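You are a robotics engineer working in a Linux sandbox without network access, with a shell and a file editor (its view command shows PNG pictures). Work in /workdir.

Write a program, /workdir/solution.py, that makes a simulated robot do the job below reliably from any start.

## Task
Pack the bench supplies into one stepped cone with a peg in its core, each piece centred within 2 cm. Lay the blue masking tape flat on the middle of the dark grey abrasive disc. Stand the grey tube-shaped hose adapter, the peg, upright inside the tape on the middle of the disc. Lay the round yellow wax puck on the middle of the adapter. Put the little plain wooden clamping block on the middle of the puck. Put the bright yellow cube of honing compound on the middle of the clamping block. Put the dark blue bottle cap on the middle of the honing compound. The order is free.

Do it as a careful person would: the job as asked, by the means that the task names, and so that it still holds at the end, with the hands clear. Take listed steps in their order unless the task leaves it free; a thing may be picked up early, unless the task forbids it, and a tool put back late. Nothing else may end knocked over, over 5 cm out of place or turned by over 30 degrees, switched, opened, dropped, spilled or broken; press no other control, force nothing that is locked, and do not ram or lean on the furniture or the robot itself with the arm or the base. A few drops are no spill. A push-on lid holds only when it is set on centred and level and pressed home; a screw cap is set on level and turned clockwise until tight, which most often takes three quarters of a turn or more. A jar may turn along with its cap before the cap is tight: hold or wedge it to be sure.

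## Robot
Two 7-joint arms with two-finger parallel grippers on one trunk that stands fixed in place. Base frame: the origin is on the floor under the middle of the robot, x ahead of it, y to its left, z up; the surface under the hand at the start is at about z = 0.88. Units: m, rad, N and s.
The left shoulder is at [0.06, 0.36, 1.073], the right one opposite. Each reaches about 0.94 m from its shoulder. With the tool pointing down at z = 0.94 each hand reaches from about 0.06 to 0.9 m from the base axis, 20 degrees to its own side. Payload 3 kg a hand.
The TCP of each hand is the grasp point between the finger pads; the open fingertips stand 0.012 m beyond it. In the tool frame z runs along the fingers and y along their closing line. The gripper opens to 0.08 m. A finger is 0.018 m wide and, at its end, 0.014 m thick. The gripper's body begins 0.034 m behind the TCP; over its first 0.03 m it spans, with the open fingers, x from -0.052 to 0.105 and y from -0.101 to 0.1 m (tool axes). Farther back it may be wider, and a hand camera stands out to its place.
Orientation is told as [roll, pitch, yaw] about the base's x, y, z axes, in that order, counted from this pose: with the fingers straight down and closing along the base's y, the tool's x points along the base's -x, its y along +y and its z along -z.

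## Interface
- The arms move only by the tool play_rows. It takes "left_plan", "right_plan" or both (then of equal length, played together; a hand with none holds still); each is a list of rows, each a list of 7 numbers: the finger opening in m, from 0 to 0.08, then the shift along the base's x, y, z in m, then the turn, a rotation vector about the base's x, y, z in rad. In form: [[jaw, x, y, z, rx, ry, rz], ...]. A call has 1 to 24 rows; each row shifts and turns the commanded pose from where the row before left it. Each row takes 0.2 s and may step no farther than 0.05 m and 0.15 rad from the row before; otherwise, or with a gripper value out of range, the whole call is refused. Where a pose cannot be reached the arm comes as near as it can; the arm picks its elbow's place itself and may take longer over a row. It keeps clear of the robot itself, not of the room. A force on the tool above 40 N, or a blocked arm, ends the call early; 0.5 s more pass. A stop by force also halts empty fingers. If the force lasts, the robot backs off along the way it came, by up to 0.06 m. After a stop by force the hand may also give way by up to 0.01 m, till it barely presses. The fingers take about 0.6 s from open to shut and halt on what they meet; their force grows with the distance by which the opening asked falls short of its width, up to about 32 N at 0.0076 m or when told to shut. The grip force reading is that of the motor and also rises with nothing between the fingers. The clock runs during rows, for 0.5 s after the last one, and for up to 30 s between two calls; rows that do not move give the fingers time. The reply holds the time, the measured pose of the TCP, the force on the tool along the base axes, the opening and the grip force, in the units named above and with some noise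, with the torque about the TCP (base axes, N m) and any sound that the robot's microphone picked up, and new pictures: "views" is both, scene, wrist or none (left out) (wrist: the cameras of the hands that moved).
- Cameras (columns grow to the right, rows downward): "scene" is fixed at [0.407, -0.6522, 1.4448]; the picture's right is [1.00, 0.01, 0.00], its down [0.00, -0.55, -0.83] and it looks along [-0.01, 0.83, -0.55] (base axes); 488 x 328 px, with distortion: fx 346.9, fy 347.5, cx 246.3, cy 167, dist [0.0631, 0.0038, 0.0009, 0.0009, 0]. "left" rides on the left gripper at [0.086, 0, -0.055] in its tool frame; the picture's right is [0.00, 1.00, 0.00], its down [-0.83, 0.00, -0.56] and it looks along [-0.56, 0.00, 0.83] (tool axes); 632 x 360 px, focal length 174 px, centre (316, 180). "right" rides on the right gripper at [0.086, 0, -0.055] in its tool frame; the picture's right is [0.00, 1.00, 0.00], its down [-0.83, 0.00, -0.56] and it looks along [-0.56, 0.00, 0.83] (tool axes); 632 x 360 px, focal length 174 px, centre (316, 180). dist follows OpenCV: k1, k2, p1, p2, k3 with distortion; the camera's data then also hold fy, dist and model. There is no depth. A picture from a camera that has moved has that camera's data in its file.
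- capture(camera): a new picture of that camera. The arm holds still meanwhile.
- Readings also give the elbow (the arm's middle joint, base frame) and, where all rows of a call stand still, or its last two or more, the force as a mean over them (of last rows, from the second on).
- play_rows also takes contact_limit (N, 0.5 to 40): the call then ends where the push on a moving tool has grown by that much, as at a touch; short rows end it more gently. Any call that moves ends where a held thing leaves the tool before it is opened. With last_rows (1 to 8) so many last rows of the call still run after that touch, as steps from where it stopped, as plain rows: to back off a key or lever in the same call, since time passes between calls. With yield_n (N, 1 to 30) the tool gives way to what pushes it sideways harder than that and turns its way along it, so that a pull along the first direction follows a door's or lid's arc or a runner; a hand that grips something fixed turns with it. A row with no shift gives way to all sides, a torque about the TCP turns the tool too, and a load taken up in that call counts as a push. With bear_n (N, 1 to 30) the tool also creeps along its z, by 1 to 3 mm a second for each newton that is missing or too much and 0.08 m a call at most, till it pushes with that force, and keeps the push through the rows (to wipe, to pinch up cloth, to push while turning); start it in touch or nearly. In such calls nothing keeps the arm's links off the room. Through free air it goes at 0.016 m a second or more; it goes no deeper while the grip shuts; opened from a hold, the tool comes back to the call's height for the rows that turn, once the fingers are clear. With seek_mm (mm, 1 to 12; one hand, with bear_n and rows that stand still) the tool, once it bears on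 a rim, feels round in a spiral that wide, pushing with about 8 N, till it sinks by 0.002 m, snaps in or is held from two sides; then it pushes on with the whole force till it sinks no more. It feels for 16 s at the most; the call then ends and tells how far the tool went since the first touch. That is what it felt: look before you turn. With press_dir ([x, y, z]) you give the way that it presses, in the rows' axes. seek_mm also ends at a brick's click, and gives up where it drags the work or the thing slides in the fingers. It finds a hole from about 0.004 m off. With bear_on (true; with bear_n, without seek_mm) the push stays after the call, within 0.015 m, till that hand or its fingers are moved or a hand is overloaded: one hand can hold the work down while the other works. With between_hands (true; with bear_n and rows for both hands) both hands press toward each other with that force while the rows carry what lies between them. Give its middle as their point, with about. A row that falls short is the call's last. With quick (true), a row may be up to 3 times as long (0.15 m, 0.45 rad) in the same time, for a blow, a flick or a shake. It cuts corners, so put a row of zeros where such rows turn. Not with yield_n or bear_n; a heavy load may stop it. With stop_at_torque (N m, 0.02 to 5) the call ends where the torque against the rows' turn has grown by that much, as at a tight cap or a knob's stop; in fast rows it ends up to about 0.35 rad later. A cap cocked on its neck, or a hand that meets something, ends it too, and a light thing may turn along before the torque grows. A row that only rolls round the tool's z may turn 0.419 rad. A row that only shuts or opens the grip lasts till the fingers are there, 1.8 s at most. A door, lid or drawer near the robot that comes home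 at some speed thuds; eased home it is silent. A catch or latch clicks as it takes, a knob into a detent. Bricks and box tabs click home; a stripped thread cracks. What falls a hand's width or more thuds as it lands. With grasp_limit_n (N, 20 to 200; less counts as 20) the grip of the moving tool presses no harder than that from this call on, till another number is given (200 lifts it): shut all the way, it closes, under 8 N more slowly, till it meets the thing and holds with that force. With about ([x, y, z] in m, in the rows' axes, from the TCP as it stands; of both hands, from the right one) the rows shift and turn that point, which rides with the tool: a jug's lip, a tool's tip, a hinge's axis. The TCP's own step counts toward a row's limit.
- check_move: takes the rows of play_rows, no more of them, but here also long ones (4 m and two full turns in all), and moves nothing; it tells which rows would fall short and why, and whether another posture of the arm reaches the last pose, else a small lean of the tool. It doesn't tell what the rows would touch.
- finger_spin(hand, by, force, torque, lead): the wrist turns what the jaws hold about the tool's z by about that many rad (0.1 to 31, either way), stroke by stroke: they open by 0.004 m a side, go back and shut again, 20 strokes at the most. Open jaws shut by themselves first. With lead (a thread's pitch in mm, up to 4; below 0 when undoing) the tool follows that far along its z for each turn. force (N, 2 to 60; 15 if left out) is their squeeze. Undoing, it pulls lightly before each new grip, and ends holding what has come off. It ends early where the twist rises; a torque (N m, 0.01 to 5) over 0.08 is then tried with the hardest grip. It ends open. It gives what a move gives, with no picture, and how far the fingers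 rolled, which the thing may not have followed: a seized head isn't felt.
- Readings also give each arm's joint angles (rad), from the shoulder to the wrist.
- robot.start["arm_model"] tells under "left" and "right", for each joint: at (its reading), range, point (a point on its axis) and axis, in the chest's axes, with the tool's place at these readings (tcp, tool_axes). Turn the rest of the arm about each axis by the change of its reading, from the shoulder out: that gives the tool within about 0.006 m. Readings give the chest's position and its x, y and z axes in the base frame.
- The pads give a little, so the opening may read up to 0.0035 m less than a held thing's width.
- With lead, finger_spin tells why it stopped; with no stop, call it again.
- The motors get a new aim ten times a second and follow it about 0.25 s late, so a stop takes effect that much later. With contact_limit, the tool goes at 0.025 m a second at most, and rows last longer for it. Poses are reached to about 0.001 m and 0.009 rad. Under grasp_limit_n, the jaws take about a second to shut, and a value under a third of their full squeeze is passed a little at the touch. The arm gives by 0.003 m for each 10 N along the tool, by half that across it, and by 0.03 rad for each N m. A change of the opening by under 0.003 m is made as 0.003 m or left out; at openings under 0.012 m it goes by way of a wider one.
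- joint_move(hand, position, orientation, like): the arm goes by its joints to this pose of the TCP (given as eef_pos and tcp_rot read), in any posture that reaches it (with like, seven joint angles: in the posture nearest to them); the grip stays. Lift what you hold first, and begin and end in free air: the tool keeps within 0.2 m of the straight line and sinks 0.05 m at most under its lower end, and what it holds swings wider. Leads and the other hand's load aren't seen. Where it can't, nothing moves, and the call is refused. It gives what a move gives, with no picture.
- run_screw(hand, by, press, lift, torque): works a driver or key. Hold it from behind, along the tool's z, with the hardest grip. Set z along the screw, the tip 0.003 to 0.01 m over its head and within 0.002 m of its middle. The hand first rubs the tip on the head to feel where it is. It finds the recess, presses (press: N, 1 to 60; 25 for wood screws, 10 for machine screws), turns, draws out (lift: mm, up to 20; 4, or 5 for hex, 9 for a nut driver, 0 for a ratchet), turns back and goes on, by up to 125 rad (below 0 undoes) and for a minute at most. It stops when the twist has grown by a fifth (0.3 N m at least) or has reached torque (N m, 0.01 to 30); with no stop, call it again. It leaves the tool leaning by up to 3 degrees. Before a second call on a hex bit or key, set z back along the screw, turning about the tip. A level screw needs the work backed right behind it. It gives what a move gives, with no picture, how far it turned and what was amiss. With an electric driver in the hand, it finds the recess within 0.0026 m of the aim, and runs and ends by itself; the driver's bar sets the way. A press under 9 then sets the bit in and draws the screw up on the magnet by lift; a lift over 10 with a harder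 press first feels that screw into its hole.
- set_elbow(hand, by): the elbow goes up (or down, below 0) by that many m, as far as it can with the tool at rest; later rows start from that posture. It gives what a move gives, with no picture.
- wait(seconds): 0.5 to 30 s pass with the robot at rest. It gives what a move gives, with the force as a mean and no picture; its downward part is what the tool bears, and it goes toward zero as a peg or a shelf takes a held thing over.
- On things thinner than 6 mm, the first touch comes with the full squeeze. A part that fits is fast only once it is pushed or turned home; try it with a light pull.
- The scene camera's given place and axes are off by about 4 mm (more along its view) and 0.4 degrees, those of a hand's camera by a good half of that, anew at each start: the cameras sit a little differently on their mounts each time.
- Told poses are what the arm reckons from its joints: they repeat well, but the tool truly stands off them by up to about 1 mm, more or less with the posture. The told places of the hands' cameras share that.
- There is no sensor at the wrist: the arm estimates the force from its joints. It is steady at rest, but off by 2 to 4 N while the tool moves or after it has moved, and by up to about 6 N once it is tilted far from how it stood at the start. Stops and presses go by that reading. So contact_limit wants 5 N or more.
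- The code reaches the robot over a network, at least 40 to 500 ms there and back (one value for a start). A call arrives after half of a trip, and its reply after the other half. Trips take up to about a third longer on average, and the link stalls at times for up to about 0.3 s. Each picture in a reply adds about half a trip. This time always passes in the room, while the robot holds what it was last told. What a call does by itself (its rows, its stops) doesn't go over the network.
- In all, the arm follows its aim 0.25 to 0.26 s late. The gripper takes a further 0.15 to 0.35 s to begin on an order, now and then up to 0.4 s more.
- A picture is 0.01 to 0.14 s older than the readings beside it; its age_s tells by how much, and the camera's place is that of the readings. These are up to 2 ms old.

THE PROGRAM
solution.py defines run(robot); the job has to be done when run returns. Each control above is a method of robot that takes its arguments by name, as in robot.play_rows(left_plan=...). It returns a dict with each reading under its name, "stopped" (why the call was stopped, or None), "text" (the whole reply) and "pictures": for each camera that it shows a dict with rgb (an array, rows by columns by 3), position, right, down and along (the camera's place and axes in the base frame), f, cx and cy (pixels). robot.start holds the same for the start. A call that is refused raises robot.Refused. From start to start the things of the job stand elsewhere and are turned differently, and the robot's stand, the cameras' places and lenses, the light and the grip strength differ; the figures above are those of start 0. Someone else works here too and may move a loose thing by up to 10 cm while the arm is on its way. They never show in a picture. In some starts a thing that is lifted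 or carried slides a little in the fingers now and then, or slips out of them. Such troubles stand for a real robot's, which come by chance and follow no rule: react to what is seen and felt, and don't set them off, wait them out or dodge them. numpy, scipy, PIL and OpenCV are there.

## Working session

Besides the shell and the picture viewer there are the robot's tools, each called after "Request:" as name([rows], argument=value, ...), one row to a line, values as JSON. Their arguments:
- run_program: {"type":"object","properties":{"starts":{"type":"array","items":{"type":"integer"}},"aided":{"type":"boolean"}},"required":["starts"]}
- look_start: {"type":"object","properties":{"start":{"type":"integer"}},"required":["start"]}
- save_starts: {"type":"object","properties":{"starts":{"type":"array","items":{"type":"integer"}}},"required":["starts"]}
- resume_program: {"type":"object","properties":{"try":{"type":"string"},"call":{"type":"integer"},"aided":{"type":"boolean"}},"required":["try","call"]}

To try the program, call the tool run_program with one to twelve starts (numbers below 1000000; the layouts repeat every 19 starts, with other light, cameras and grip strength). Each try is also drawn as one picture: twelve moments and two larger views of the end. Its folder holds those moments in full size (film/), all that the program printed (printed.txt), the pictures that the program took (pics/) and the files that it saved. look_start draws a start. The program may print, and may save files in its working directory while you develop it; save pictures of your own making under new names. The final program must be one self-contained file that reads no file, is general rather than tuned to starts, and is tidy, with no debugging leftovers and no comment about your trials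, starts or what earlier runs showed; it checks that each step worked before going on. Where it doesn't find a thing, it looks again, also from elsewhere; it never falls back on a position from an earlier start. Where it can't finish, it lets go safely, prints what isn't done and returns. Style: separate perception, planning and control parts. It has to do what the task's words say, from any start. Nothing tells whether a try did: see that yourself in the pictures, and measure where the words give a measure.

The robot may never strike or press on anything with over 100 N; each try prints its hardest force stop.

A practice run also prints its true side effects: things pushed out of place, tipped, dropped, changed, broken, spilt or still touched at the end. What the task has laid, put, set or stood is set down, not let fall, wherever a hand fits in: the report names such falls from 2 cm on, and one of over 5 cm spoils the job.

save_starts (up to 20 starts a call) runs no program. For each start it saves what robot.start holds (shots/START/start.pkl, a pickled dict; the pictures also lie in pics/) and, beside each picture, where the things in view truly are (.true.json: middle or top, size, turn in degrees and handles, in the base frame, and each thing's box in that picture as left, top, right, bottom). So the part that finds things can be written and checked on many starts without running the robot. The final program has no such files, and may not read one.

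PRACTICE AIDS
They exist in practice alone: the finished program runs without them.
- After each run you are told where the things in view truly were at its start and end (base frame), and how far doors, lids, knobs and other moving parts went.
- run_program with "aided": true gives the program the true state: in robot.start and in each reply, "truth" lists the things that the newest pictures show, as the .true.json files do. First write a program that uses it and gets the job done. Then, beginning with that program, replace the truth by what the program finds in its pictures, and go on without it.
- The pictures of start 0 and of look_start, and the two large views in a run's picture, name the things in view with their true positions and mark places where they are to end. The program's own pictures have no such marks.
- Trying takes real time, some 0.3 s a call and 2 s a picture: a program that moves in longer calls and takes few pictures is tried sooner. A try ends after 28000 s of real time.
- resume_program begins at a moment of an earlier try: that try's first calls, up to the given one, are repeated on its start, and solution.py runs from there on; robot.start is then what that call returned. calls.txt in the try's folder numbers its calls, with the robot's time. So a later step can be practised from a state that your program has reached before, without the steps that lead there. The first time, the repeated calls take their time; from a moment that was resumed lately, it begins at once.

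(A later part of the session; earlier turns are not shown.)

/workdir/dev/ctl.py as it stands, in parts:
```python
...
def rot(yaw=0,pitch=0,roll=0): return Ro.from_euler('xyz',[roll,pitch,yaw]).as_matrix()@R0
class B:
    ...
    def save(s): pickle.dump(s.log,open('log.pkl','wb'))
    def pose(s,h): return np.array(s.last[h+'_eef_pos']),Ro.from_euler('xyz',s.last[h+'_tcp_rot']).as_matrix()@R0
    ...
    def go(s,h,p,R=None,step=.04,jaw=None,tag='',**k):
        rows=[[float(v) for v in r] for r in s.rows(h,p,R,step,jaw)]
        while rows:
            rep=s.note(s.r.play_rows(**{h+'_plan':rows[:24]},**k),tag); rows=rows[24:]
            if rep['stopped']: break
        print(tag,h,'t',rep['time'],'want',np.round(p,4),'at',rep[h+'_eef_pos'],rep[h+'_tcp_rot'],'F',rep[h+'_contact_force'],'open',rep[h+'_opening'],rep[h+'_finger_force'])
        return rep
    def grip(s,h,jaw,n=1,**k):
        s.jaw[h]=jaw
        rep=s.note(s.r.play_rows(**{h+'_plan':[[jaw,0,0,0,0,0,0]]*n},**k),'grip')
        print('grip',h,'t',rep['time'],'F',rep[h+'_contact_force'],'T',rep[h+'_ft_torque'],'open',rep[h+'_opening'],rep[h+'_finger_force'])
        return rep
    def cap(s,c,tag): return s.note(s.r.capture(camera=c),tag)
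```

```bash
cd /workdir; echo S2; grep -v survey runs/003_start2/printed.txt | cut -c1-200 | head -42;  echo S3; grep -v survey runs/003_start3/printed.txt | cut -c1-200 | head -70
```

```text
S2
 left t 2.0 want [0.35 0.5  1.2 ] at [0.3498, 0.5002, 1.2002] [-0.003, 0.295, -0.003] F [0.8, -2.2, 1.1] open 0.08 0.1
 right t 27.1 want [ 0.5  -0.25  1.12] at [0.4993, -0.2497, 1.1203] [-0.003, 0.002, 0.007] F [1.0, 0.8, 0.3] open 0.08 0.1
 right t 29.3 want [ 0.35 -0.45  1.2 ] at [0.3492, -0.4492, 1.2005] [0.002, 0.29, -0.007] F [-0.6, 0.7, 0.5] open 0.08 0.2
 left t 53.3 want [0.5  0.25 1.12] at [0.5003, 0.2504, 1.1198] [-0.002, 0.002, -0.002] F [0.5, -0.3, 0.9] open 0.08 0.0
over left t 55.1 want [0.4    0.272  1.1198] at [0.3998, 0.2721, 1.1198] [0.003, -0.005, 0.003] F [-1.3, 0.1, -0.7] open 0.08 0.0
over left t 56.6 want [0.4   0.272 0.995] at [0.4002, 0.272, 0.9953] [0.005, 0.0, 0.005] F [0.0, -2.7, 0.6] open 0.08 0.1
   truth masking tape [0.4, 0.272, 0.892] -41.0 0 [0.88, 0.905]
pre left t 58.1 want [0.4   0.319 0.935] at [0.3993, 0.3192, 0.9354] [0.005, 0.0, 0.004] F [-1.6, -1.3, 2.1] open 0.08 0.1
   truth masking tape [0.4, 0.272, 0.892] -41.0 0 [0.88, 0.905]
grip left t 59.9 F [-1.2, -1.3, 0.4] T [0.24, -0.03, 0.05] open 0.045 0.1
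STOP down stopped in row 1 (left hand): the force on the tool changed by as much as was asked; the commanded pose now lies on the row's line, as far along as the tool got
down left t 61.0 want [0.4   0.319 0.894] at [0.3998, 0.3188, 0.9355] [0.005, -0.009, 0.002] F [-1.5, -1.6, 0.0] open 0.045 0.0
grip left t 63.0 F [-1.2, -1.6, -0.4] T [0.14, -0.06, 0.01] open 0.0 29.5
EMPTY
grip left t 64.6 F [-1.3, -1.6, -0.4] T [0.14, -0.06, 0.01] open 0.0798 0.2
over left t 66.7 want [0.4   0.272 1.1  ] at [0.3992, 0.2723, 1.0999] [0.002, 0.002, 0.0] F [-1.2, -0.4, -0.4] open 0.0798 0.0
over left t 68.1 want [0.4   0.272 0.995] at [0.3999, 0.2719, 0.9955] [0.0, 0.003, 0.0] F [-1.8, -0.9, -0.5] open 0.0798 0.1
   truth masking tape [0.4, 0.272, 0.892] -41.0 0 [0.88, 0.905]
STOP pre stopped in row 2 (left hand): the force on the tool passed its limit at 40 N (the readings are from after the stop); the commanded pose is now the measured one
pre left t 69.9 want [0.4   0.319 0.935] at [0.4005, 0.3164, 0.9364] [0.002, 0.01, 0.0] F [0.3, -2.0, 0.6] open 0.0798 0.0
   truth masking tape [0.4, 0.272, 0.892] -41.0 0 [0.88, 0.905]
grip left t 71.6 F [0.9, -1.8, 0.5] T [0.25, 0.19, 0.04] open 0.0448 0.1
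STOP down stopped in row 1 (left hand): the force on the tool changed by as much as was asked; the commanded pose now lies on the row's line, as far along as the tool got
down left t 72.8 want [0.4   0.319 0.894] at [0.4011, 0.3167, 0.9354] [0.005, 0.011, 0.0] F [-1.1, -2.0, 2.7] open 0.0448 0.1
grip left t 74.7 F [-0.8, -1.9, 2.4] T [0.44, 0.0, -0.03] open 0.0 28.4
EMPTY
grip left t 76.4 F [-1.1, -1.6, 1.2] T [0.4, -0.04, -0.02] open 0.0796 0.1
over left t 78.5 want [0.4   0.272 1.1  ] at [0.399, 0.2719, 1.1] [-0.002, 0.002, 0.002] F [-1.0, -0.1, -0.7] open 0.0796 0.0
over left t 79.9 want [0.4   0.272 0.995] at [0.4, 0.2719, 0.9957] [-0.002, 0.005, 0.002] F [0.2, -1.2, -1.0] open 0.0796 0.0
   truth masking tape [0.4, 0.272, 0.892] -41.0 0 [0.88, 0.905]
pre left t 81.4 want [0.4   0.319 0.935] at [0.4007, 0.3193, 0.9358] [0.002, -0.004, -0.002] F [-0.5, 0.2, 4.4] open 0.0796 0.1
   truth masking tape [0.4, 0.272, 0.892] -41.0 0 [0.88, 0.905]
grip left t 83.1 F [-1.1, -0.1, 3.2] T [0.26, -0.02, -0.01] open 0.0448 0.1
STOP down stopped in row 1 (left hand): the force on the tool changed by as much as was asked; the commanded pose now lies on the row's line, as far along as the tool got
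down left t 84.3 want [0.4   0.319 0.894] at [0.4008, 0.3189, 0.935] [0.012, -0.007, -0.002] F [-0.6, -2.4, 3.2] open 0.0448 0.1
grip left t 85.8 F [-0.9, -2.2, 3.9] T [0.45, 0.02, 0.04] open 0.0 28.5
EMPTY
grip left t 87.4 F [-1.2, -2.6, 3.4] T [0.47, -0.04, 0.03] open 0.08 0.1
over left t 89.5 want [0.388 0.422 1.1  ] at [0.3879, 0.421, 1.0991] [-0.009, 0.001, -0.004] F [0.6, -0.2, -1.1] open 0.08 0.1
over left t 90.6 want [0.388 0.422 1.06 ] at [0.3878, 0.4226, 1.0597] [-0.007, 0.004, -0.003] F [-0.5, 0.1, -0.5] open 0.08 0.2
   truth hose adapter [0.388, 0.429, 0.925] -102.0 0 [0.88, 0.97]
pre left t 92.1 want [0.388 0.429 1.   ] at [0.3879, 0.4289, 1.0002] [0.0, 0.0, -0.004] F [-0.5, -1.4, -0.6] open 0.08 0.1
S3
 left t 2.7 want [0.35 0.5  1.2 ] at [0.3493, 0.5001, 1.1996] [-0.005, 0.3, -0.002] F [-0.4, 1.3, -1.6] open 0.08 0.1
 right t 26.4 want [ 0.5  -0.25  1.12] at [0.4997, -0.2499, 1.1197] [0.002, -0.002, 0.005] F [-0.7, -1.7, 0.2] open 0.08 0.0
 right t 28.6 want [ 0.35 -0.45  1.2 ] at [0.3498, -0.4499, 1.2006] [0.003, 0.297, 0.004] F [0.6, 0.1, 0.5] open 0.08 0.1
 left t 53.5 want [0.5  0.25 1.12] at [0.4998, 0.2501, 1.1197] [0.0, 0.002, -0.005] F [0.8, 0.6, 0.2] open 0.08 0.1
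over left t 55.4 want [0.418  0.177  1.1197] at [0.4169, 0.1772, 1.1198] [0.002, -0.002, -0.003] F [1.6, -0.2, 1.0] open 0.08 0.1
over left t 57.1 want [0.418 0.177 0.995] at [0.4185, 0.1768, 0.9955] [0.0, 0.0, 0.003] F [0.0, 1.4, 1.0] open 0.08 0.1
   truth masking tape [0.418, 0.177, 0.892] -172.0 0 [0.88, 0.905]
pre left t 58.9 want [0.418 0.224 0.935] at [0.4177, 0.224, 0.9346] [-0.002, 0.004, -0.005] F [-0.1, 0.0, -1.2] open 0.08 0.1
   truth masking tape [0.418, 0.177, 0.892] -172.0 0 [0.88, 0.905]
grip left t 60.8 F [0.3, -0.8, -0.7] T [0.03, 0.03, 0.06] open 0.045 0.0
down left t 63.2 want [0.418 0.224 0.894] at [0.4184, 0.2235, 0.894] [0.0, 0.004, 0.003] F [0.2, 1.2, 0.4] open 0.045 0.0
grip left t 65.2 F [0.2, 1.1, 0.6] T [-0.12, 0.06, 0.06] open 0.0171 33.2
lift left t 66.6 want [0.418 0.224 0.96 ] at [0.4172, 0.2245, 0.96] [0.003, -0.004, 0.0] F [0.4, 1.5, -1.1] open 0.0171 33.5
   truth masking tape [0.419, 0.178, 0.958] -169.0 0 [0.945, 0.971]
carry left t 69.7 want [ 0.45  -0.017  0.96 ] at [0.4502, -0.0171, 0.9599] [-0.002, 0.0, -0.007] F [0.5, 1.0, -2.0] open 0.0171 33.1
   truth masking tape [0.451, -0.063, 0.958] -170.0 0 [0.946, 0.971]
   truth abrasive disc [0.45, -0.064, 0.884] -5.0 0 [0.88, 0.889]
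centre left t 71.2 want [ 0.4492 -0.0181  0.9599] at [0.4497, -0.0174, 0.9597] [-0.002, 0.0, -0.007] F [1.3, 0.5, -1.9] open 0.0171 32.4
lower left t 72.6 want [ 0.4492 -0.0181  0.9089] at [0.4487, -0.0185, 0.909] [-0.002, 0.0, -0.005] F [1.3, 0.7, -1.4] open 0.0171 33.2
   truth masking tape [0.45, -0.065, 0.908] -170.0 0 [0.895, 0.92]
STOP touch stopped in row 9 (left hand): the force on the tool changed by as much as was asked; the commanded pose now lies on the row's line, as far along as the tool got
touch left t 75.6 want [ 0.4492 -0.0181  0.8949] at [0.4491, -0.0183, 0.9028] [-0.002, 0.0, -0.005] F [0.5, 0.9, 0.3] open 0.0171 32.4
grip left t 77.2 F [0.4, 1.1, 0.4] T [-0.21, 0.0, 0.08] open 0.045 0.1
up left t 78.9 want [ 0.4491 -0.0182  0.9628] at [0.4491, -0.0188, 0.9631] [-0.004, 0.0, -0.005] F [-0.5, 0.5, -1.6] open 0.045 0.0
   truth masking tape [0.45, -0.064, 0.901] -170.0 0 [0.889, 0.914]
over left t 83.0 want [0.327 0.418 1.1  ] at [0.3267, 0.4184, 1.0992] [-0.009, -0.002, 0.002] F [0.7, 0.8, -1.0] open 0.08 0.1
over left t 84.0 want [0.327 0.418 1.06 ] at [0.3267, 0.418, 1.0611] [-0.002, 0.002, 0.004] F [-0.6, -0.2, 1.0] open 0.08 0.0
   truth hose adapter [0.327, 0.418, 0.925] -124.0 0 [0.88, 0.97]
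pre left t 85.7 want [0.327 0.418 1.   ] at [0.3268, 0.4183, 0.9998] [0.001, -0.004, 0.002] F [-0.4, 0.0, 0.4] open 0.08 0.1
   truth hose adapter [0.327, 0.418, 0.925] -124.0 0 [0.88, 0.97]
grip left t 87.2 F [-0.2, 0.4, -0.1] T [-0.15, -0.13, -0.04] open 0.08 0.1
down left t 90.1 want [0.327 0.418 0.948] at [0.3276, 0.4179, 0.9472] [0.0, 0.0, -0.004] F [0.2, -0.4, 0.2] open 0.08 0.1
grip left t 92.0 F [1.2, -1.8, -1.1] T [0.17, 0.0, -0.1] open 0.0655 33.2
lift left t 93.3 want [0.327  0.418  1.0064] at [0.3266, 0.4176, 1.0071] [0.005, 0.003, 0.005] F [-0.5, 0.6, -0.7] open 0.0655 33.5
   truth hose adapter [0.326, 0.418, 0.985] -124.0 0 [0.94, 1.03]
STOP carry stopped in row 15 (left hand): the held thing left the tool; the commanded pose is now the measured one
carry left t 97.8 want [ 0.45   -0.064   1.0064] at [0.4315, 0.0121, 1.0074] [-0.007, -0.006, -0.001] F [-0.8, 0.6, -1.0] open 0.0 23.6
   truth hose adapter [0.195, 0.041, 0.712] 153.0 136 [0.646, 0.777]
   truth abrasive disc [0.45, -0.064, 0.884] -5.0 0 [0.88, 0.889]
grip left t 100.1 F [-1.0, 0.3, -1.1] T [-0.15, -0.09, -0.21] open 0.08 0.0
over left t 104.5 want [0.72  0.485 1.1  ] at [0.7198, 0.484, 1.1003] [-0.004, 0.005, -0.005] F [0.1, -0.5, -0.1] open 0.08 0.1
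STOP over stopped in row 7 (left hand): the force on the tool passed its limit at 43 N (the readings are from after the stop); the commanded pose is now the measured one
over left t 106.6 want [0.72  0.485 0.178] at [0.726, 0.4871, 0.9218] [0.024, -0.016, -0.006] F [0.0, -1.6, 5.3] open 0.0798 0.1
   truth hose adapter [0.72, 0.485, 0.047] 67.0 5 [-0.002, 0.096]
STOP pre stopped in row 2 (left hand): the force on the tool passed its limit at 44 N (the readings are from after the stop); the commanded pose is now the measured one
pre left t 108.3 want [0.72  0.485 0.118] at [0.7326, 0.4885, 0.9161] [0.056, -0.037, -0.01] F [0.9, 0.2, 0.9] open 0.08 0.0
   truth hose adapter [0.72, 0.485, 0.047] 67.0 5 [-0.002, 0.096]
grip left t 109.8 F [0.8, 0.6, 0.8] T [-0.06, 0.03, -0.12] open 0.08 0.1
STOP down stopped in row 1 (left hand): the force on the tool changed by as much as was asked; the commanded pose now lies on the row's line, as far along as the tool got
down left t 112.0 want [0.72  0.485 0.066] at [0.7328, 0.4884, 0.8947] [0.042, -0.038, -0.012] F [0.2, 2.4, -0.1] open 0.08 0.0
grip left t 113.6 F [0.4, 1.8, -0.1] T [-0.19, 0.02, -0.12] open 0.0 26.0
EMPTY
grip left t 115.4 F [-0.1, 1.7, 0.5] T [-0.19, -0.05, -0.07] open 0.08 0.0
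over left t 117.9 want [0.72  0.485 1.1  ] at [0.7199, 0.4846, 1.0995] [-0.002, 0.0, 0.005] F [1.3, 0.9, -1.9] open 0.08 0.0
STOP over stopped in row 6 (left hand): the force on the tool passed its limit at 40 N (the readings are from after the stop); the commanded pose is now the measured one
over left t 120.0 want [0.72  0.485 0.178] at [0.7207, 0.4858, 0.9227] [0.007, 0.002, 0.005] F [0.3, 0.0, 0.4] open 0.08 0.1
   truth hose adapter [0.72, 0.485, 0.047] 67.0 5 [-0.002, 0.096]
STOP pre stopped in row 2 (left hand): the force on the tool passed its limit at 42 N (the readings are from after the stop); the commanded pose is now the measured one
pre left t 121.8 want [0.72  0.485 0.118] at [0.7268, 0.4873, 0.9192] [0.035, -0.016, 0.002] F [0.1, -0.7, -1.1] open 0.08 0.0
   truth hose adapter [0.72, 0.485, 0.047] 67.0 5 [-0.002, 0.096]
grip left t 123.3 F [0.8, 0.1, -0.1] T [-0.04, 0.07, -0.14] open 0.08 0.1
STOP down stopped in row 1 (left hand): the force on the tool changed by as much as was asked; the commanded pose now lies on the row's line, as far along as the tool got
down left t 124.9 want [0.72  0.485 0.066] at [0.7262, 0.4857, 0.9108] [0.026, -0.018, 0.002] F [-0.9, -1.1, 1.3] open 0.08 0.2
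grip left t 126.7 F [-0.4, 2.2, 0.7] T [-0.26, -0.06, 0.01] open 0.0 24.3
EMPTY
grip left t 128.3 F [-0.4, 2.2, 0.7] T [-0.27, -0.06, 0.0] open 0.0794 0.2
 left t 131.6 want [0.35 0.5  1.2 ] at [0.3499, 0.5003, 1.1998] [0.0, 0.297, -0.002] F [0.4, 2.1, 1.0] open 0.0794 0.2
over right t 133.5 want [ 0.364 -0.422  1.2  ] at [0.3639, -0.4221, 1.1995] [-0.002, 0.002, 0.0] F [-0.5, -1.2, 0.2] open 0.08 0.1
over right t 135.5 want [ 0.364 -0.422  0.992] at [0.3642, -0.4217, 0.9923] [0.0, 0.0, 0.0] F [1.1, -0.5, 0.6] open 0.08 0.0
   truth beeswax puck [0.364, -0.422, 0.891] -80.0 0 [0.88, 0.902]
```

View /workdir/runs/003_start3/film.png

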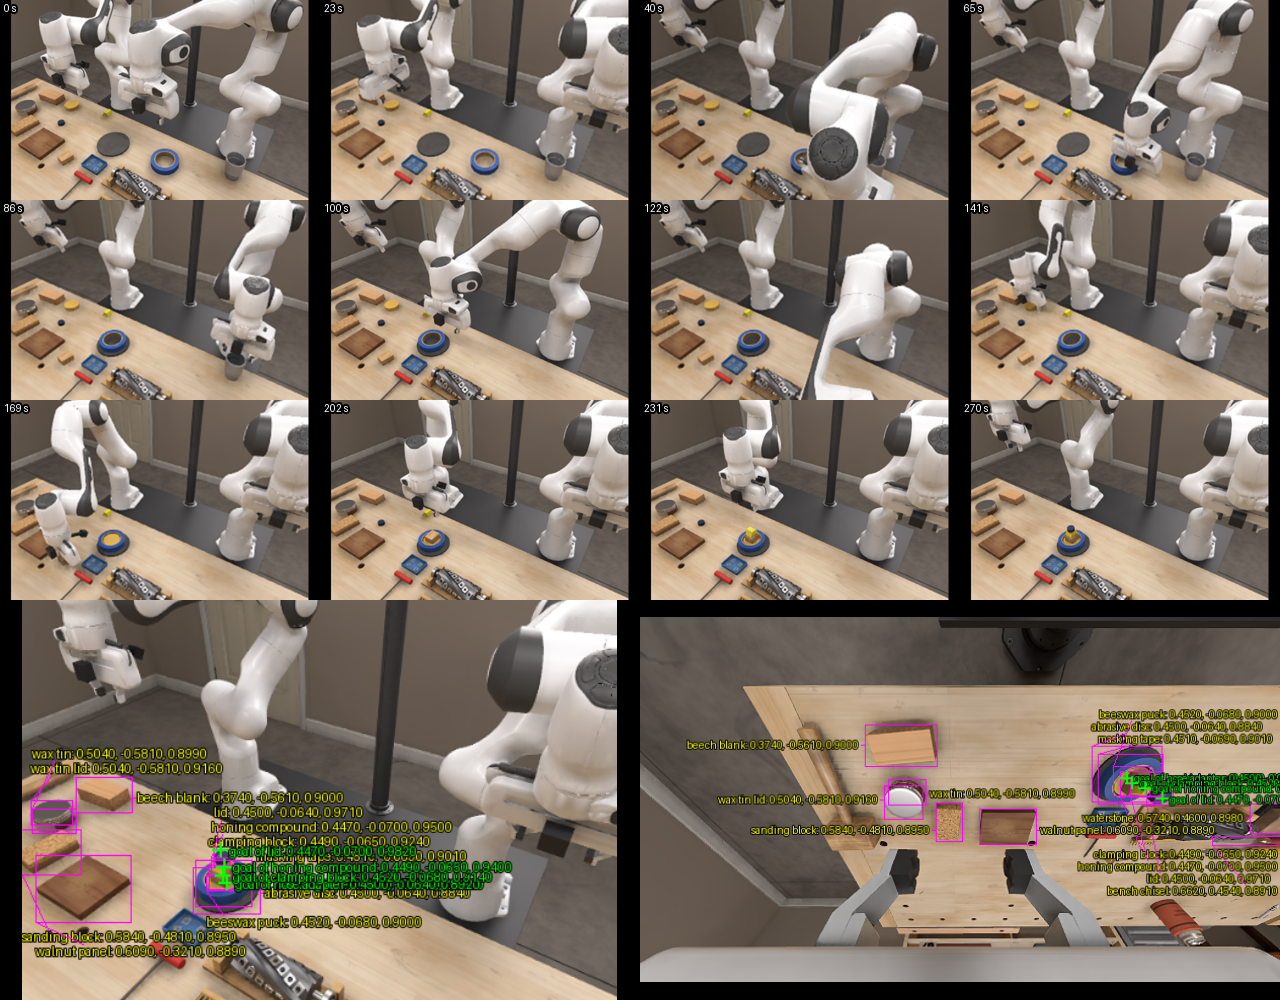

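```bash
cd /workdir; cat dev/ctl.py > solution.py; cat >> solution.py <<'E'
def wrap(a,p): return (a+p/2)%p-p/2
N=["abrasive disc","masking tape","hose adapter","beeswax puck","clamping block","honing compound","lid"]
def run(robot):
    b=B(robot)
    T=lambda n:np.array(b.truth[n]['centre'])
    def show(n): t=b.truth[n]; print('   truth',n,t['centre'],t['yaw'],t['tilt'],t['foot_top_z'])
    prev={}
    note0=b.note
    def note(rep,tag):
        r=note0(rep,tag)
        for n in N:
            if n in b.truth:
                c=T(n)
                if n in prev and np.linalg.norm(c-prev[n])>.004 and n!=cur[0]: print('  CHANGED',tag,n,prev[n],c,b.truth[n]['yaw'],b.truth[n]['tilt'],b.last['time'])
                prev[n]=c
        return r
    cur=[None]
    b.note=note
    park={'left':[.35,.5,1.2],'right':[.35,-.45,1.2]}
    def cloud(skip):
        out=[]
        for n,t in b.truth.items():
            if n==skip or 'insert' in n and 'tray' not in n: continue
            a=math.radians(t['yaw']); u=np.mgrid[-.5:.51:.1,-.5:.51:.1].reshape(2,-1).T
            if n in N[:4]+N[6:]: u=u[np.hypot(*u.T)<.51]
            u=u*t['size'][:2]; u=u@np.array([[math.cos(a),math.sin(a)],[-math.sin(a),math.cos(a)]])+t['centre'][:2]
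            out.append(np.c_[u,np.full(len(u),t['foot_top_z'][1])])
        return np.vstack(out)
    def clear(P,p,yaw,jaw):
        q=(P-p)@rot(yaw)
        def box(lo,hi): return np.linalg.norm(np.maximum(0,np.maximum(lo-q,q-hi)),axis=1).min()
        return min(box(np.array([-.052,-.101,-1]),np.array([.105,.101,-.034])),box(np.array([-.009,-jaw/2-.02,-1]),np.array([.009,jaw/2+.02,.012])))
    def survey(h,other):
        s=1 if h=='left' else -1
        b.go(other,park[other],rot(0,.3))
        for p,y,pt in [((.42,s*.45,1.17),0,.25),((.42,s*.1,1.17),0,.25),((.62,s*.1,1.14),0,.45),((.62,s*.42,1.14),0,.45),((.5,s*.25,1.12),-s*1.5,0),((.5,s*.2,1.12),s*1.5,0)]:
            b.go(h,p,rot(y,pt),tag='survey'); b.cap(h,'survey')
        b.go(h,[.5,s*.25,1.12],rot(0))
    def slipped(h,n):
        show(n)
        for k in range(4): b.note(robot.wait(seconds=.5),'wait'); show(n)
        b.cap(h,'slipped '+n); b.grip(h,.08); b.go(h,b.pose(h)[0]+[0,0,.08]); b.cap(h,'slipped '+n); show(n)
    def job(h,n,height,zbase,gz,hover):
        cur[0]=n
        for attempt in range(4):
            c=T(n); t=b.truth[n]; jaw=.08
            if t['tilt']>10 or c[2]<.87: print('TILTED',t); return False
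            ys=np.radians(np.arange(-90,91,15))
            if n=='masking tape': jaw=.045
            if n=='clamping block': ys=[wrap(math.radians(t['yaw'])+k*math.pi/2,math.pi) for k in (0,1)]; jaw=.065
            if n=='honing compound': ys=[wrap(math.radians(t['yaw'])+math.pi/2,math.pi)]; jaw=.055
            if n=='lid': jaw=.05
            z0=t['foot_top_z'][0]; P=cloud(n)
            opts=[(y,s*.047*rot(y)[:,1]) for y in ys for s in ((1,-1) if n=='masking tape' else (0,))]
            yaw,off=max(opts,key=lambda o:min(.02,clear(P,np.r_[c[:2],z0+gz]+o[1],o[0],jaw))-.002*abs(o[0]))
            print('yaw',yaw,off,clear(P,np.r_[c[:2],z0+gz]+off,yaw,jaw))
            b.go(h,[c[0],c[1],max(1.1,b.pose(h)[0][2])],rot(yaw),jaw=.08,tag='over')
            b.go(h,[c[0],c[1],z0+height+.09],tag='over'); b.cap(h,'high '+n); show(n)
            if np.linalg.norm(T(n)-c)>.003: print('MOVED'); continue
            b.go(h,[c[0]+off[0],c[1]+off[1],z0+height+.03],rot(yaw),tag='pre'); b.cap(h,'pre '+n); show(n)
            if np.linalg.norm(T(n)-c)>.003: print('MOVED'); continue
            b.grip(h,jaw)
            b.go(h,[c[0]+off[0],c[1]+off[1],z0+gz],rot(yaw),tag='down',contact_limit=8); 
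            r=b.grip(h,0.)
            if r[h+'_opening']<.005: print('EMPTY'); b.grip(h,.08); continue
            zg=b.pose(h)[0][2]-z0
            d=T('abrasive disc'); u=(d-c)[:2]; L=np.linalg.norm(u); u/=L
            Ls=max(0,L-.135)
            q=P[:,:2]-c[:2]; sdist=np.linalg.norm(q-np.clip(q@u,0,Ls)[:,None]*u,axis=1)
            zl=max([.88]+list(P[sdist<.06,2])+list(P[sdist<.15,2]-.034-zg))+.012+zg
            zc=max(zbase+zg+hover,zl)
            r=b.go(h,[c[0]+off[0],c[1]+off[1],zl],rot(yaw),step=.015,tag='lift'); b.cap(h,'lifted '+n); show(n)
            if r['stopped']: slipped(h,n); continue
            r=b.go(h,np.r_[c[:2]+off[:2]+u*Ls,zl],rot(yaw),step=.015,tag='carry'); show(n)
            if r['stopped']: slipped(h,n); continue
            r=b.go(h,np.r_[c[:2]+off[:2]+u*Ls,zc],rot(yaw),step=.015,tag='rise'); b.cap(h,'risen '+n); show(n)
            if r['stopped']: slipped(h,n); continue
            d=T('abrasive disc')
            r=b.go(h,[d[0]+off[0],d[1]+off[1],zc],rot(yaw),step=.015,tag='across'); b.cap(h,'carried '+n); show(n); show('abrasive disc')
            if r['stopped']: slipped(h,n); continue
            d=T('abrasive disc'); e=T(n); p=b.pose(h)[0]; foot=b.truth[n]['foot_top_z'][0]
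            tgt=p+[d[0]-e[0],d[1]-e[1],zbase-foot]
            b.go(h,[tgt[0],tgt[1],p[2]],tag='centre')
            r=b.go(h,tgt+[0,0,.006],step=.015,tag='lower'); b.cap(h,'low '+n); show(n)
            if r['stopped']: slipped(h,n); continue
            r=b.go(h,tgt-[0,0,.008],step=.001,tag='touch',contact_limit=5); show(n)
            b.grip(h,jaw); show(n)
            p=b.pose(h)[0]
            b.go(h,p+[0,0,.06],step=.02,tag='up'); b.cap(h,'placed '+n); show(n)
            return True
    try:
        survey('right','left'); survey('left','right')
        ok=job('left','masking tape',.025,.889,.014,.025) and job('left','hose adapter',.09,.889,.068,.037)
        b.go('left',b.pose('left')[0]+[0,0,.06]); b.go('left',park['left'],rot(0,.3))
        ok=ok and job('right','beeswax puck',.022,.979,.0135,.025) and job('right','clamping block',.026,1.001,.015,.025) and job('right','honing compound',.026,1.027,.015,.025) and job('right','lid',.016,1.053,.0135,.025)
        d=T('abrasive disc')
        b.go('right',[d[0],d[1]-.05,1.17],rot(0))
        b.go('right',[d[0],d[1]-.1,1.12],rot(1.57)); b.cap('right','end')
        b.go('right',[d[0],d[1]-.14,1.06],rot(1.57)); b.cap('right','end')
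        b.go('right',park['right'],rot(0)); b.cap('scene','end')
    finally: b.save(); print('\n'*3000)
E
cp solution.py dev/aided2.py
```

```text
(no output)
```

Request:
run_program(starts=[3,4,5,6,7,8,9,10], aided=true)

```text
start 3: the program ran to its end; ended at 355 s after 249 calls; force stops 0; side effects: none; picture: runs/004_start3/film.png
truly, at the start (base frame, m): masking tape middle [0.418, 0.177, 0.892], turned -172.0 degrees; abrasive disc middle [0.45, -0.064, 0.884], turned -5.0 degrees; hose adapter middle [0.327, 0.418, 0.925], turned -124.0 degrees; beeswax puck middle [0.364, -0.422, 0.891], turned -80.0 degrees; clamping block middle [0.613, -0.167, 0.893], turned -11.0 degrees; honing compound middle [0.312, -0.226, 0.893], turned 2.0 degrees; lid middle [0.48, -0.361, 0.888], turned -90.0 degrees; worn carbide insert middle [0.579, 0.17, 0.954], turned -108.0 degrees; helical cutterhead middle [0.579, 0.18, 0.923], turned -90.0 degrees; walnut panel middle [0.609, -0.321, 0.889], turned -90.0 degrees; cutterhead cradle middle [0.579, 0.17, 0.903], turned -90.0 degrees; carbide insert middle [0.562, -0.07, 0.885], turned -81.0 degrees; carbide insert middle [0.586, -0.07, 0.885], turned -63.0 degrees; insert tray middle [0.574, -0.05, 0.888], turned -90.0 degrees; carbide insert middle [0.562, -0.03, 0.885], turned -90.0 degrees; brass brush middle [0.661, 0.169, 0.889], turned -87.0 degrees
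truly, at the end (base frame, m): masking tape middle [0.449, -0.065, 0.901], turned -172.0 degrees; abrasive disc middle [0.45, -0.064, 0.884], turned -5.0 degrees; hose adapter middle [0.45, -0.063, 0.934], turned -125.0 degrees; beeswax puck middle [0.45, -0.064, 0.99], turned -78.0 degrees; clamping block middle [0.45, -0.064, 1.014], turned -9.0 degrees; honing compound middle [0.451, -0.064, 1.04], turned 2.0 degrees; lid middle [0.45, -0.064, 1.061], turned -90.0 degrees; beech blank middle [0.374, -0.561, 0.9], turned -85.0 degrees; wax tin lid middle [0.504, -0.581, 0.916], turned -90.0 degrees; wax tin middle [0.504, -0.581, 0.899], turned -90.0 degrees; waterstone middle [0.574, 0.46, 0.898], turned -90.0 degrees; sanding block middle [0.584, -0.481, 0.895], turned -5.0 degrees; walnut panel middle [0.609, -0.321, 0.889], turned -90.0 degrees; bench chisel middle [0.659, 0.454, 0.891], turned 180.0 degrees

start 4: the program ran to its end; ended at 265 s after 166 calls; force stops 0; side effects: none; picture: runs/004_start4/film.png
truly, at the start (base frame, m): masking tape middle [0.451, 0.225, 0.892], turned -97.0 degrees; abrasive disc middle [0.382, 0.04, 0.884], turned -43.0 degrees; hose adapter middle [0.378, 0.473, 0.925], turned -7.0 degrees; beeswax puck middle [0.321, -0.19, 0.891], turned -162.0 degrees; clamping block middle [0.455, -0.169, 0.893], turned -26.0 degrees; honing compound middle [0.297, -0.32, 0.893], turned -96.0 degrees; lid middle [0.442, -0.23, 0.888], turned -90.0 degrees; worn carbide insert middle [0.579, 0.27, 0.954], turned -108.0 degrees; insert screw middle [0.579, 0.27, 0.951], turned -90.0 degrees; walnut panel middle [0.571, -0.19, 0.889], turned -90.0 degrees; helical cutterhead middle [0.579, 0.28,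 0.923], turned -90.0 degrees; sanding block middle [0.546, -0.35, 0.895], turned -5.0 degrees; brass brush middle [0.661, 0.269, 0.889], turned -87.0 degrees; cutterhead cradle middle [0.579, 0.27, 0.903], turned -90.0 degrees; bench dog middle [0.734, 0.319, 0.891], turned -10.0 degrees; bench dog middle [0.742, 0.159, 0.891], turned 5.0 degrees
truly, at the end (base frame, m): masking tape middle [0.383, 0.04, 0.901], turned -98.0 degrees; abrasive disc middle [0.382, 0.04, 0.884], turned -43.0 degrees; hose adapter middle [0.382, 0.041, 0.934], turned -7.0 degrees; beeswax puck middle [0.381, 0.04, 0.99], turned -161.0 degrees; clamping block middle [0.382, 0.04, 1.014], turned -26.0 degrees; honing compound middle [0.297, -0.32, 0.893], turned -96.0 degrees; lid middle [0.442, -0.23, 0.888], turned -90.0 degrees; beech blank middle [0.336, -0.43, 0.9], turned -85.0 degrees; wax tin lid middle [0.466, -0.45, 0.916], turned -90.0 degrees; wax tin middle [0.466, -0.45, 0.899], turned -90.0 degrees; sanding block middle [0.546, -0.35, 0.895], turned -5.0 degrees; wooden mallet middle [0.456, -0.61, 0.91], turned 2.0 degrees; waterstone middle [0.574, 0.56, 0.898], turned -90.0 degrees; worn carbide insert middle [0.579, 0.27, 0.954], turned -108.0 degrees; helical cutterhead middle [0.579, 0.28, 0.923], turned -90.0 degrees; bench chisel middle [0.659, 0.554, 0.891], turned 180.0 degrees

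start 5: the program ran to its end; ended at 222 s after 169 calls; force stops 0; side effects: none; picture: runs/004_start5/film.png
truly, at the start (base frame, m): masking tape middle [0.435, 0.098, 0.892], turned 99.0 degrees; abrasive disc middle [0.514, -0.095, 0.884], turned -85.0 degrees; hose adapter middle [0.484, 0.323, 0.925], turned -164.0 degrees; beeswax puck middle [0.707, -0.164, 0.891], turned -159.0 degrees; clamping block middle [0.415, -0.31, 0.893], turned 71.0 degrees; honing compound middle [0.556, -0.282, 0.893], turned -106.0 degrees; lid middle [0.58, -0.336, 0.888], turned -90.0 degrees; worn carbide insert middle [0.679, 0.22, 0.954], turned -108.0 degrees; helical cutterhead middle [0.679, 0.23, 0.923], turned -90.0 degrees; carbide insert middle [0.662, 0.02, 0.885], turned -90.0 degrees; cutterhead cradle middle [0.679, 0.22, 0.903], turned -90.0 degrees; carbide insert middle [0.686, 0.02, 0.885], turned -72.0 degrees; insert tray middle [0.674, 0.0, 0.888], turned -90.0 degrees; carbide insert middle [0.662, -0.02, 0.885], turned -81.0 degrees; carbide insert middle [0.686, -0.02, 0.885], turned -63.0 degrees; star wrench middle [0.79, 0.01, 0.889], turned -90.0 degrees
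truly, at the end (base frame, m): masking tape middle [0.514, -0.095, 0.901], turned 100.0 degrees; abrasive disc middle [0.514, -0.095, 0.884], turned -85.0 degrees; hose adapter middle [0.513, -0.094, 0.934], turned -164.0 degrees; beeswax puck middle [0.514, -0.095, 0.99], turned -159.0 degrees; clamping block middle [0.514, -0.095, 1.014], turned 72.0 degrees; honing compound middle [0.514, -0.095, 1.04], turned -106.0 degrees; lid middle [0.514, -0.095, 1.061], turned -90.0 degrees; beech blank middle [0.474, -0.536, 0.9], turned -85.0 degrees; wax tin lid middle [0.604, -0.556, 0.916], turned -90.0 degrees; wax tin middle [0.604, -0.556, 0.899], turned -90.0 degrees; waterstone middle [0.674, 0.51, 0.898], turned -90.0 degrees

start 6: the program ran to its end; ended at 228 s after 185 calls; force stops 0; side effects: none; picture: runs/004_start6/film.png
truly, at the start (base frame, m): masking tape middle [0.424, 0.288, 0.892], turned 10.0 degrees; abrasive disc middle [0.433, 0.106, 0.884], turned -75.0 degrees; hose adapter middle [0.302, 0.608, 0.925], turned 82.0 degrees; beeswax puck middle [0.367, -0.134, 0.891], turned -3.0 degrees; clamping block middle [0.715, -0.094, 0.893], turned -35.0 degrees; honing compound middle [0.3, -0.353, 0.893], turned 108.0 degrees; lid middle [0.48, -0.183, 0.888], turned -90.0 degrees; worn carbide insert middle [0.579, 0.22, 0.954], turned -108.0 degrees; helical cutterhead middle [0.579, 0.23, 0.923], turned -90.0 degrees; waterstone middle [0.574, 0.51, 0.898], turned -90.0 degrees; cutterhead cradle middle [0.579, 0.22, 0.903], turned -90.0 degrees; walnut panel middle [0.609, -0.143, 0.889], turned -90.0 degrees; carbide insert middle [0.586, -0.02, 0.885], turned -63.0 degrees; carbide insert middle [0.562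, -0.02, 0.885], turned -81.0 degrees; bench chisel middle [0.659, 0.504, 0.891], turned 180.0 degrees; insert tray middle [0.574, 0.0, 0.888], turned -90.0 degrees
truly, at the end (base frame, m): masking tape middle [0.433, 0.105, 0.901], turned 15.0 degrees; abrasive disc middle [0.433, 0.105, 0.884], turned -75.0 degrees; hose adapter middle [0.434, 0.105, 0.934], turned 81.0 degrees; beeswax puck middle [0.432, 0.106, 0.99], turned -3.0 degrees; clamping block middle [0.434, 0.105, 1.014], turned -35.0 degrees; honing compound middle [0.3, -0.353, 0.893], turned 108.0 degrees; lid middle [0.48, -0.183, 0.888], turned -90.0 degrees; beech blank middle [0.374, -0.383, 0.9], turned -85.0 degrees; wax tin lid middle [0.504, -0.403, 0.916], turned -90.0 degrees; wax tin middle [0.504, -0.403, 0.899], turned -90.0 degrees; waterstone middle [0.574, 0.51, 0.898], turned -90.0 degrees; wooden mallet middle [0.494, -0.563, 0.91], turned 2.0 degrees; sanding block middle [0.584, -0.303, 0.895], turned -5.0 degrees; worn carbide insert middle [0.579, 0.22, 0.954], turned -108.0 degrees; bench chisel middle [0.659, 0.504, 0.891], turned 180.0 degrees

start 7: the program ran to its end; ended at 215 s after 169 calls; force stops 0; side effects: none; picture: runs/004_start7/film.png
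truly, at the start (base frame, m): masking tape middle [0.437, 0.393, 0.892], turned 96.0 degrees; abrasive disc middle [0.46, 0.13, 0.884], turned -92.0 degrees; hose adapter middle [0.49, 0.592, 0.925], turned 88.0 degrees; beeswax puck middle [0.376, -0.059, 0.891], turned -122.0 degrees; clamping block middle [0.48, -0.103, 0.893], turned 66.0 degrees; honing compound middle [0.466, -0.177, 0.893], turned -151.0 degrees; lid middle [0.53, -0.175, 0.888], turned -90.0 degrees; carbide insert middle [0.612, 0.03, 0.885], turned -81.0 degrees; worn carbide insert middle [0.629, 0.27, 0.954], turned -108.0 degrees; carbide insert middle [0.636, 0.03, 0.885], turned -63.0 degrees; insert tray middle [0.624, 0.05, 0.888], turned -90.0 degrees; carbide insert middle [0.612, 0.07, 0.885], turned -90.0 degrees; walnut panel middle [0.659, -0.135, 0.889], turned -90.0 degrees; carbide insert middle [0.636, 0.07, 0.885], turned -72.0 degrees; helical cutterhead middle [0.629, 0.28, 0.923], turned -90.0 degrees; star wrench middle [0.74, 0.06, 0.889], turned -90.0 degrees
truly, at the end (base frame, m): masking tape middle [0.46, 0.13, 0.901], turned 96.0 degrees; abrasive disc middle [0.46, 0.13, 0.884], turned -92.0 degrees; hose adapter middle [0.46, 0.129, 0.934], turned 87.0 degrees; beeswax puck middle [0.461, 0.13, 0.99], turned -121.0 degrees; clamping block middle [0.461, 0.131, 1.014], turned 66.0 degrees; honing compound middle [0.46, 0.13, 1.04], turned -151.0 degrees; lid middle [0.461, 0.132, 1.061], turned -90.0 degrees; beech blank middle [0.424, -0.375, 0.9], turned -85.0 degrees; wax tin lid middle [0.554, -0.395, 0.916], turned -90.0 degrees; wax tin middle [0.554, -0.395, 0.899], turned -90.0 degrees; wooden mallet middle [0.544, -0.555, 0.91], turned 2.0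 degrees; waterstone middle [0.624, 0.56, 0.898], turned -90.0 degrees; sanding block middle [0.634, -0.295, 0.895], turned -5.0 degrees

start 8: the program ran to its end; ended at 218 s after 169 calls; force stops 0; side effects: none; picture: runs/004_start8/film.png
truly, at the start (base frame, m): masking tape middle [0.508, 0.29, 0.892], turned 179.0 degrees; abrasive disc middle [0.382, -0.025, 0.884], turned 93.0 degrees; hose adapter middle [0.462, 0.463, 0.925], turned -141.0 degrees; beeswax puck middle [0.451, -0.159, 0.891], turned 79.0 degrees; clamping block middle [0.624, -0.123, 0.893], turned 0.0 degrees; honing compound middle [0.435, -0.29, 0.893], turned 21.0 degrees; lid middle [0.53, -0.315, 0.888], turned -90.0 degrees; worn carbide insert middle [0.629, 0.22, 0.954], turned -108.0 degrees; helical cutterhead middle [0.629, 0.23, 0.923], turned -90.0 degrees; cutterhead cradle middle [0.629, 0.22, 0.903], turned -90.0 degrees; brass brush middle [0.711, 0.219, 0.889], turned -87.0 degrees; carbide insert middle [0.612, 0.02, 0.885], turned -90.0 degrees; carbide insert middle [0.636, 0.02, 0.885], turned -72.0 degrees; insert tray middle [0.624, 0.0, 0.888], turned -90.0 degrees; walnut panel middle [0.659, -0.275, 0.889], turned -90.0 degrees; carbide insert middle [0.612, -0.02, 0.885], turned -81.0 degrees
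truly, at the end (base frame, m): masking tape middle [0.382, -0.024, 0.901], turned 179.0 degrees; abrasive disc middle [0.382, -0.025, 0.884], turned 93.0 degrees; hose adapter middle [0.382, -0.025, 0.934], turned -141.0 degrees; beeswax puck middle [0.382, -0.025, 0.99], turned 79.0 degrees; clamping block middle [0.381, -0.025, 1.014], turned 0.0 degrees; honing compound middle [0.382, -0.025, 1.04], turned 21.0 degrees; lid middle [0.382, -0.025, 1.061], turned -91.0 degrees; beech blank middle [0.424, -0.515, 0.9], turned -85.0 degrees; wax tin lid middle [0.554, -0.535, 0.916], turned -90.0 degrees; wax tin middle [0.554, -0.535, 0.899], turned -90.0 degrees; waterstone middle [0.624, 0.51, 0.898], turned -90.0 degrees; sanding block middle [0.634, -0.435, 0.895], turned -5.0 degrees

start 9: the program ran to its end; ended at 261 s after 174 calls; force stops 0; side effects: none; picture: runs/004_start9/film.png
truly, at the start (base frame, m): masking tape middle [0.384, 0.119, 0.892], turned -174.0 degrees; abrasive disc middle [0.464, -0.027, 0.884], turned -89.0 degrees; hose adapter middle [0.391, 0.406, 0.925], turned -163.0 degrees; beeswax puck middle [0.42, -0.265, 0.891], turned -96.0 degrees; clamping block middle [0.545, -0.246, 0.893], turned 75.0 degrees; honing compound middle [0.414, -0.38, 0.893], turned -36.0 degrees; lid middle [0.53, -0.313, 0.888], turned -90.0 degrees; worn carbide insert middle [0.629, 0.22, 0.954], turned -108.0 degrees; helical cutterhead middle [0.629, 0.23, 0.923], turned -90.0 degrees; carbide insert middle [0.612, 0.02, 0.885], turned -90.0 degrees; cutterhead cradle middle [0.629, 0.22, 0.903], turned -90.0 degrees; carbide insert middle [0.636, 0.02, 0.885], turned -72.0 degrees; insert tray middle [0.624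, 0.0, 0.888], turned -90.0 degrees; wax tin lid middle [0.554, -0.533, 0.916], turned -90.0 degrees; carbide insert middle [0.612, -0.02, 0.885], turned -81.0 degrees; sanding block middle [0.634, -0.433, 0.895], turned -5.0 degrees
truly, at the end (base frame, m): masking tape middle [0.464, -0.027, 0.901], turned -173.0 degrees; abrasive disc middle [0.464, -0.027, 0.884], turned -89.0 degrees; hose adapter middle [0.465, -0.027, 0.934], turned -163.0 degrees; beeswax puck middle [0.464, -0.026, 0.99], turned -96.0 degrees; clamping block middle [0.464, -0.027, 1.014], turned 75.0 degrees; honing compound middle [0.464, -0.027, 1.04], turned -36.0 degrees; lid middle [0.464, -0.027, 1.061], turned -90.0 degrees; beech blank middle [0.424, -0.513, 0.9], turned -85.0 degrees; wax tin lid middle [0.554, -0.533, 0.916], turned -90.0 degrees; wax tin middle [0.554, -0.533, 0.899], turned -90.0 degrees; waterstone middle [0.624, 0.51, 0.898], turned -90.0 degrees; sanding block middle [0.634, -0.433, 0.895], turned -5.0 degrees

start 10: the program ran to its end; ended at 261 s after 193 calls; force stops 0; side effects: masking tape doesn't lie flat; picture: runs/004_start10/film.png
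truly, at the start (base frame, m): masking tape middle [0.349, 0.247, 0.892], turned -106.0 degrees; abrasive disc middle [0.39, 0.024, 0.884], turned 31.0 degrees; hose adapter middle [0.413, 0.547, 0.925], turned 164.0 degrees; beeswax puck middle [0.331, -0.144, 0.891], turned 179.0 degrees; clamping block middle [0.616, -0.071, 0.893], turned -19.0 degrees; honing compound middle [0.439, -0.341, 0.893], turned -80.0 degrees; lid middle [0.438, -0.23, 0.888], turned -90.0 degrees; worn carbide insert middle [0.579, 0.27, 0.954], turned -108.0 degrees; helical cutterhead middle [0.579, 0.28, 0.923], turned -90.0 degrees; walnut panel middle [0.567, -0.19, 0.889], turned -90.0 degrees; cutterhead cradle middle [0.579, 0.27, 0.903], turned -90.0 degrees; sanding block middle [0.542, -0.35, 0.895], turned -5.0 degrees; brass brush middle [0.661, 0.269, 0.889], turned -87.0 degrees; carbide insert middle [0.562, 0.07, 0.885], turned -90.0 degrees; carbide insert middle [0.586, 0.07, 0.885], turned -72.0 degrees; insert tray middle [0.574, 0.05, 0.888], turned -90.0 degrees
truly, at the end (base frame, m): masking tape middle [0.386, -0.058, 0.899], turned -108.0 degrees; abrasive disc middle [0.39, 0.024, 0.884], turned 31.0 degrees; hose adapter middle [0.391, 0.024, 0.934], turned 162.0 degrees; beeswax puck middle [0.39, 0.024, 0.99], turned 173.0 degrees; clamping block middle [0.39, 0.024, 1.014], turned -19.0 degrees; honing compound middle [0.39, 0.024, 1.04], turned -80.0 degrees; lid middle [0.39, 0.024, 1.061], turned -90.0 degrees; beech blank middle [0.332, -0.43, 0.9], turned -85.0 degrees; wax tin lid middle [0.462, -0.45, 0.916], turned -90.0 degrees; wax tin middle [0.462, -0.45, 0.899], turned -90.0 degrees; sanding block middle [0.542, -0.35, 0.895],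 turned -5.0 degrees; wooden mallet middle [0.452, -0.61, 0.91], turned 2.0 degrees; waterstone middle [0.574, 0.56, 0.898], turned -90.0 degrees; worn carbide insert middle [0.579, 0.27, 0.954], turned -108.0 degrees; helical cutterhead middle [0.579, 0.28, 0.923], turned -90.0 degrees; bench chisel middle [0.659, 0.554, 0.891], turned 180.0 degrees
```

```bash
cd /workdir; for s in 3 4 5 6 7 8 9 10; do echo "== $s"; grep -E "CHANGED|MOVED|EMPTY|TILTED|STOP" runs/004_start$s/printed.txt | grep -v "STOP touch" | cut -c1-160; done; echo; grep -B3 -A9 "held thing" runs/004_start3/printed.txt | sed 's/want.*at \[/at [/; s/\] \[.*open/] open/' | cut -c1-130
```

```text
== 3
MOVED
STOP lift stopped in row 4 (right hand): the held thing left the tool; the commanded pose is now the measured one
STOP carry stopped in row 12 (right hand): the held thing left the tool; the commanded pose is now the measured one
STOP carry stopped in row 6 (right hand): the held thing left the tool; the commanded pose is now the measured one
STOP lift stopped in row 4 (right hand): the held thing left the tool; the commanded pose is now the measured one
== 4
MOVED
EMPTY
EMPTY
EMPTY
EMPTY
== 5
== 6
STOP across stopped in row 5 (left hand): the held thing left the tool; the commanded pose is now the measured one
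EMPTY
EMPTY
EMPTY
EMPTY
== 7
== 8
== 9
MOVED
== 10
MOVED
  CHANGED across masking tape [0.39  0.024 0.901] [ 0.386 -0.054  0.899] -107.0 7 101.0
  CHANGED lower masking tape [ 0.386 -0.054  0.899] [ 0.386 -0.058  0.899] -107.0 7 103.4
STOP lift stopped in row 5 (right hand): the held thing left the tool; the commanded pose is now the measured one

grip right t 134.0 F [1.7, -1.4, -0.5] T [-0.03, 0.15, -0.05] open 0.08 0.1
down right t 136.3 at [0.3637, -0.4219, 0.8934] open 0.08 0.0
grip right t 138.3 F [1.6, -0.3, 0.6] T [0.08, 0.16, -0.07] open 0.0722 33.4
STOP lift stopped in row 4 (right hand): the held thing left the tool; the commanded pose is now the measured one
lift right t 139.8 at [0.3642, -0.4216, 0.9384] open 0.0587 0.1
   truth beeswax puck [0.364, -0.422, 0.891] -79.0 0 [0.88, 0.902]
   truth beeswax puck [0.364, -0.422, 0.891] -79.0 0 [0.88, 0.902]
   truth beeswax puck [0.364, -0.422, 0.891] -79.0 0 [0.88, 0.902]
   truth beeswax puck [0.364, -0.422, 0.891] -79.0 0 [0.88, 0.902]
   truth beeswax puck [0.364, -0.422, 0.891] -79.0 0 [0.88, 0.902]
   truth beeswax puck [0.364, -0.422, 0.891] -79.0 0 [0.88, 0.902]
grip right t 147.8 F [0.6, -1.2, -1.0] T [0.24, 0.07, 0.1] open 0.08 0.1
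 right t 149.1 at [0.3638, -0.4211, 1.0181] open 0.08 0.0
--
grip right t 159.9 F [1.3, 0.0, 0.2] T [-0.22, 0.25, 0.09] open 0.0716 33.4
lift right t 161.7 at [0.3639, -0.4226, 0.956] open 0.0716 33.1
   truth beeswax puck [0.364, -0.423, 0.953] -79.0 0 [0.942, 0.965]
STOP carry stopped in row 12 (right hand): the held thing left the tool; the commanded pose is now the measured one
carry right t 165.4 at [0.4018, -0.2644, 0.9579] open 0.0 24.8
   truth beeswax puck [0.394, -0.292, 0.891] -76.0 0 [0.88, 0.902]
   truth beeswax puck [0.394, -0.292, 0.891] -76.0 0 [0.88, 0.902]
   truth beeswax puck [0.394, -0.292, 0.891] -76.0 0 [0.88, 0.902]
   truth beeswax puck [0.394, -0.292, 0.891] -76.0 0 [0.88, 0.902]
   truth beeswax puck [0.394, -0.292, 0.891] -76.0 0 [0.88, 0.902]
   truth beeswax puck [0.394, -0.292, 0.891] -76.0 0 [0.88, 0.902]
grip right t 173.0 F [-0.5, -0.2, -1.3] T [0.0, 0.07, 0.0] open 0.0794 0.0
 right t 174.4 at [0.4015, -0.2649, 1.0384] open 0.0794 0.0
--
grip right t 186.7 F [0.4, -1.4, 1.0] T [0.27, 0.25, 0.04] open 0.0732 33.0
lift right t 188.5 at [0.3949, -0.292, 0.9577] open 0.0732 32.5
   truth beeswax puck [0.395, -0.292, 0.955] -76.0 1 [0.943, 0.966]
STOP carry stopped in row 6 (right hand): the held thing left the tool; the commanded pose is now the measured one
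carry right t 190.8 at [0.4114, -0.2215, 0.9565] open 0.0599 0.1
   truth beeswax puck [0.406, -0.248, 0.891] -77.0 0 [0.88, 0.902]
   truth beeswax puck [0.406, -0.248, 0.891] -77.0 0 [0.88, 0.902]
   truth beeswax puck [0.406, -0.248, 0.891] -77.0 0 [0.88, 0.902]
   truth beeswax puck [0.406, -0.248, 0.891] -77.0 0 [0.88, 0.902]
   truth beeswax puck [0.406, -0.248, 0.891] -77.0 0 [0.88, 0.902]
   truth beeswax puck [0.406, -0.248, 0.891] -77.0 0 [0.88, 0.902]
grip right t 198.3 F [1.6, -1.8, -0.5] T [0.19, 0.17, -0.01] open 0.0794 0.1
 right t 199.5 at [0.4115, -0.2222, 1.0365] open 0.0794 0.0
--
grip right t 235.4 F [0.6, -0.8, 0.6] T [0.04, 0.13, 0.14] open 0.065 0.0
down right t 237.8 at [0.6128, -0.167, 0.8946] open 0.065 0.0
grip right t 239.8 F [0.8, 0.0, -0.5] T [-0.05, 0.05, 0.23] open 0.0395 32.7
STOP lift stopped in row 4 (right hand): the held thing left the tool; the commanded pose is now the measured one
lift right t 241.2 at [0.6119, -0.1671, 0.949] open 0.0065 0.0
   truth clamping block [0.613, -0.168, 0.893] -9.0 0 [0.88, 0.906]
   truth clamping block [0.613, -0.168, 0.893] -9.0 0 [0.88, 0.906]
   truth clamping block [0.613, -0.168, 0.893] -9.0 0 [0.88, 0.906]
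   truth clamping block [0.613, -0.168, 0.893] -9.0 0 [0.88, 0.906]
   truth clamping block [0.613, -0.168, 0.893] -9.0 0 [0.88, 0.906]
   truth clamping block [0.613, -0.168, 0.893] -9.0 0 [0.88, 0.906]
grip right t 249.1 F [0.7, 0.0, -0.7] T [-0.13, 0.15, -0.15] open 0.08 0.1
 right t 250.4 at [0.6126, -0.1671, 1.0293] open 0.08 0.1
```

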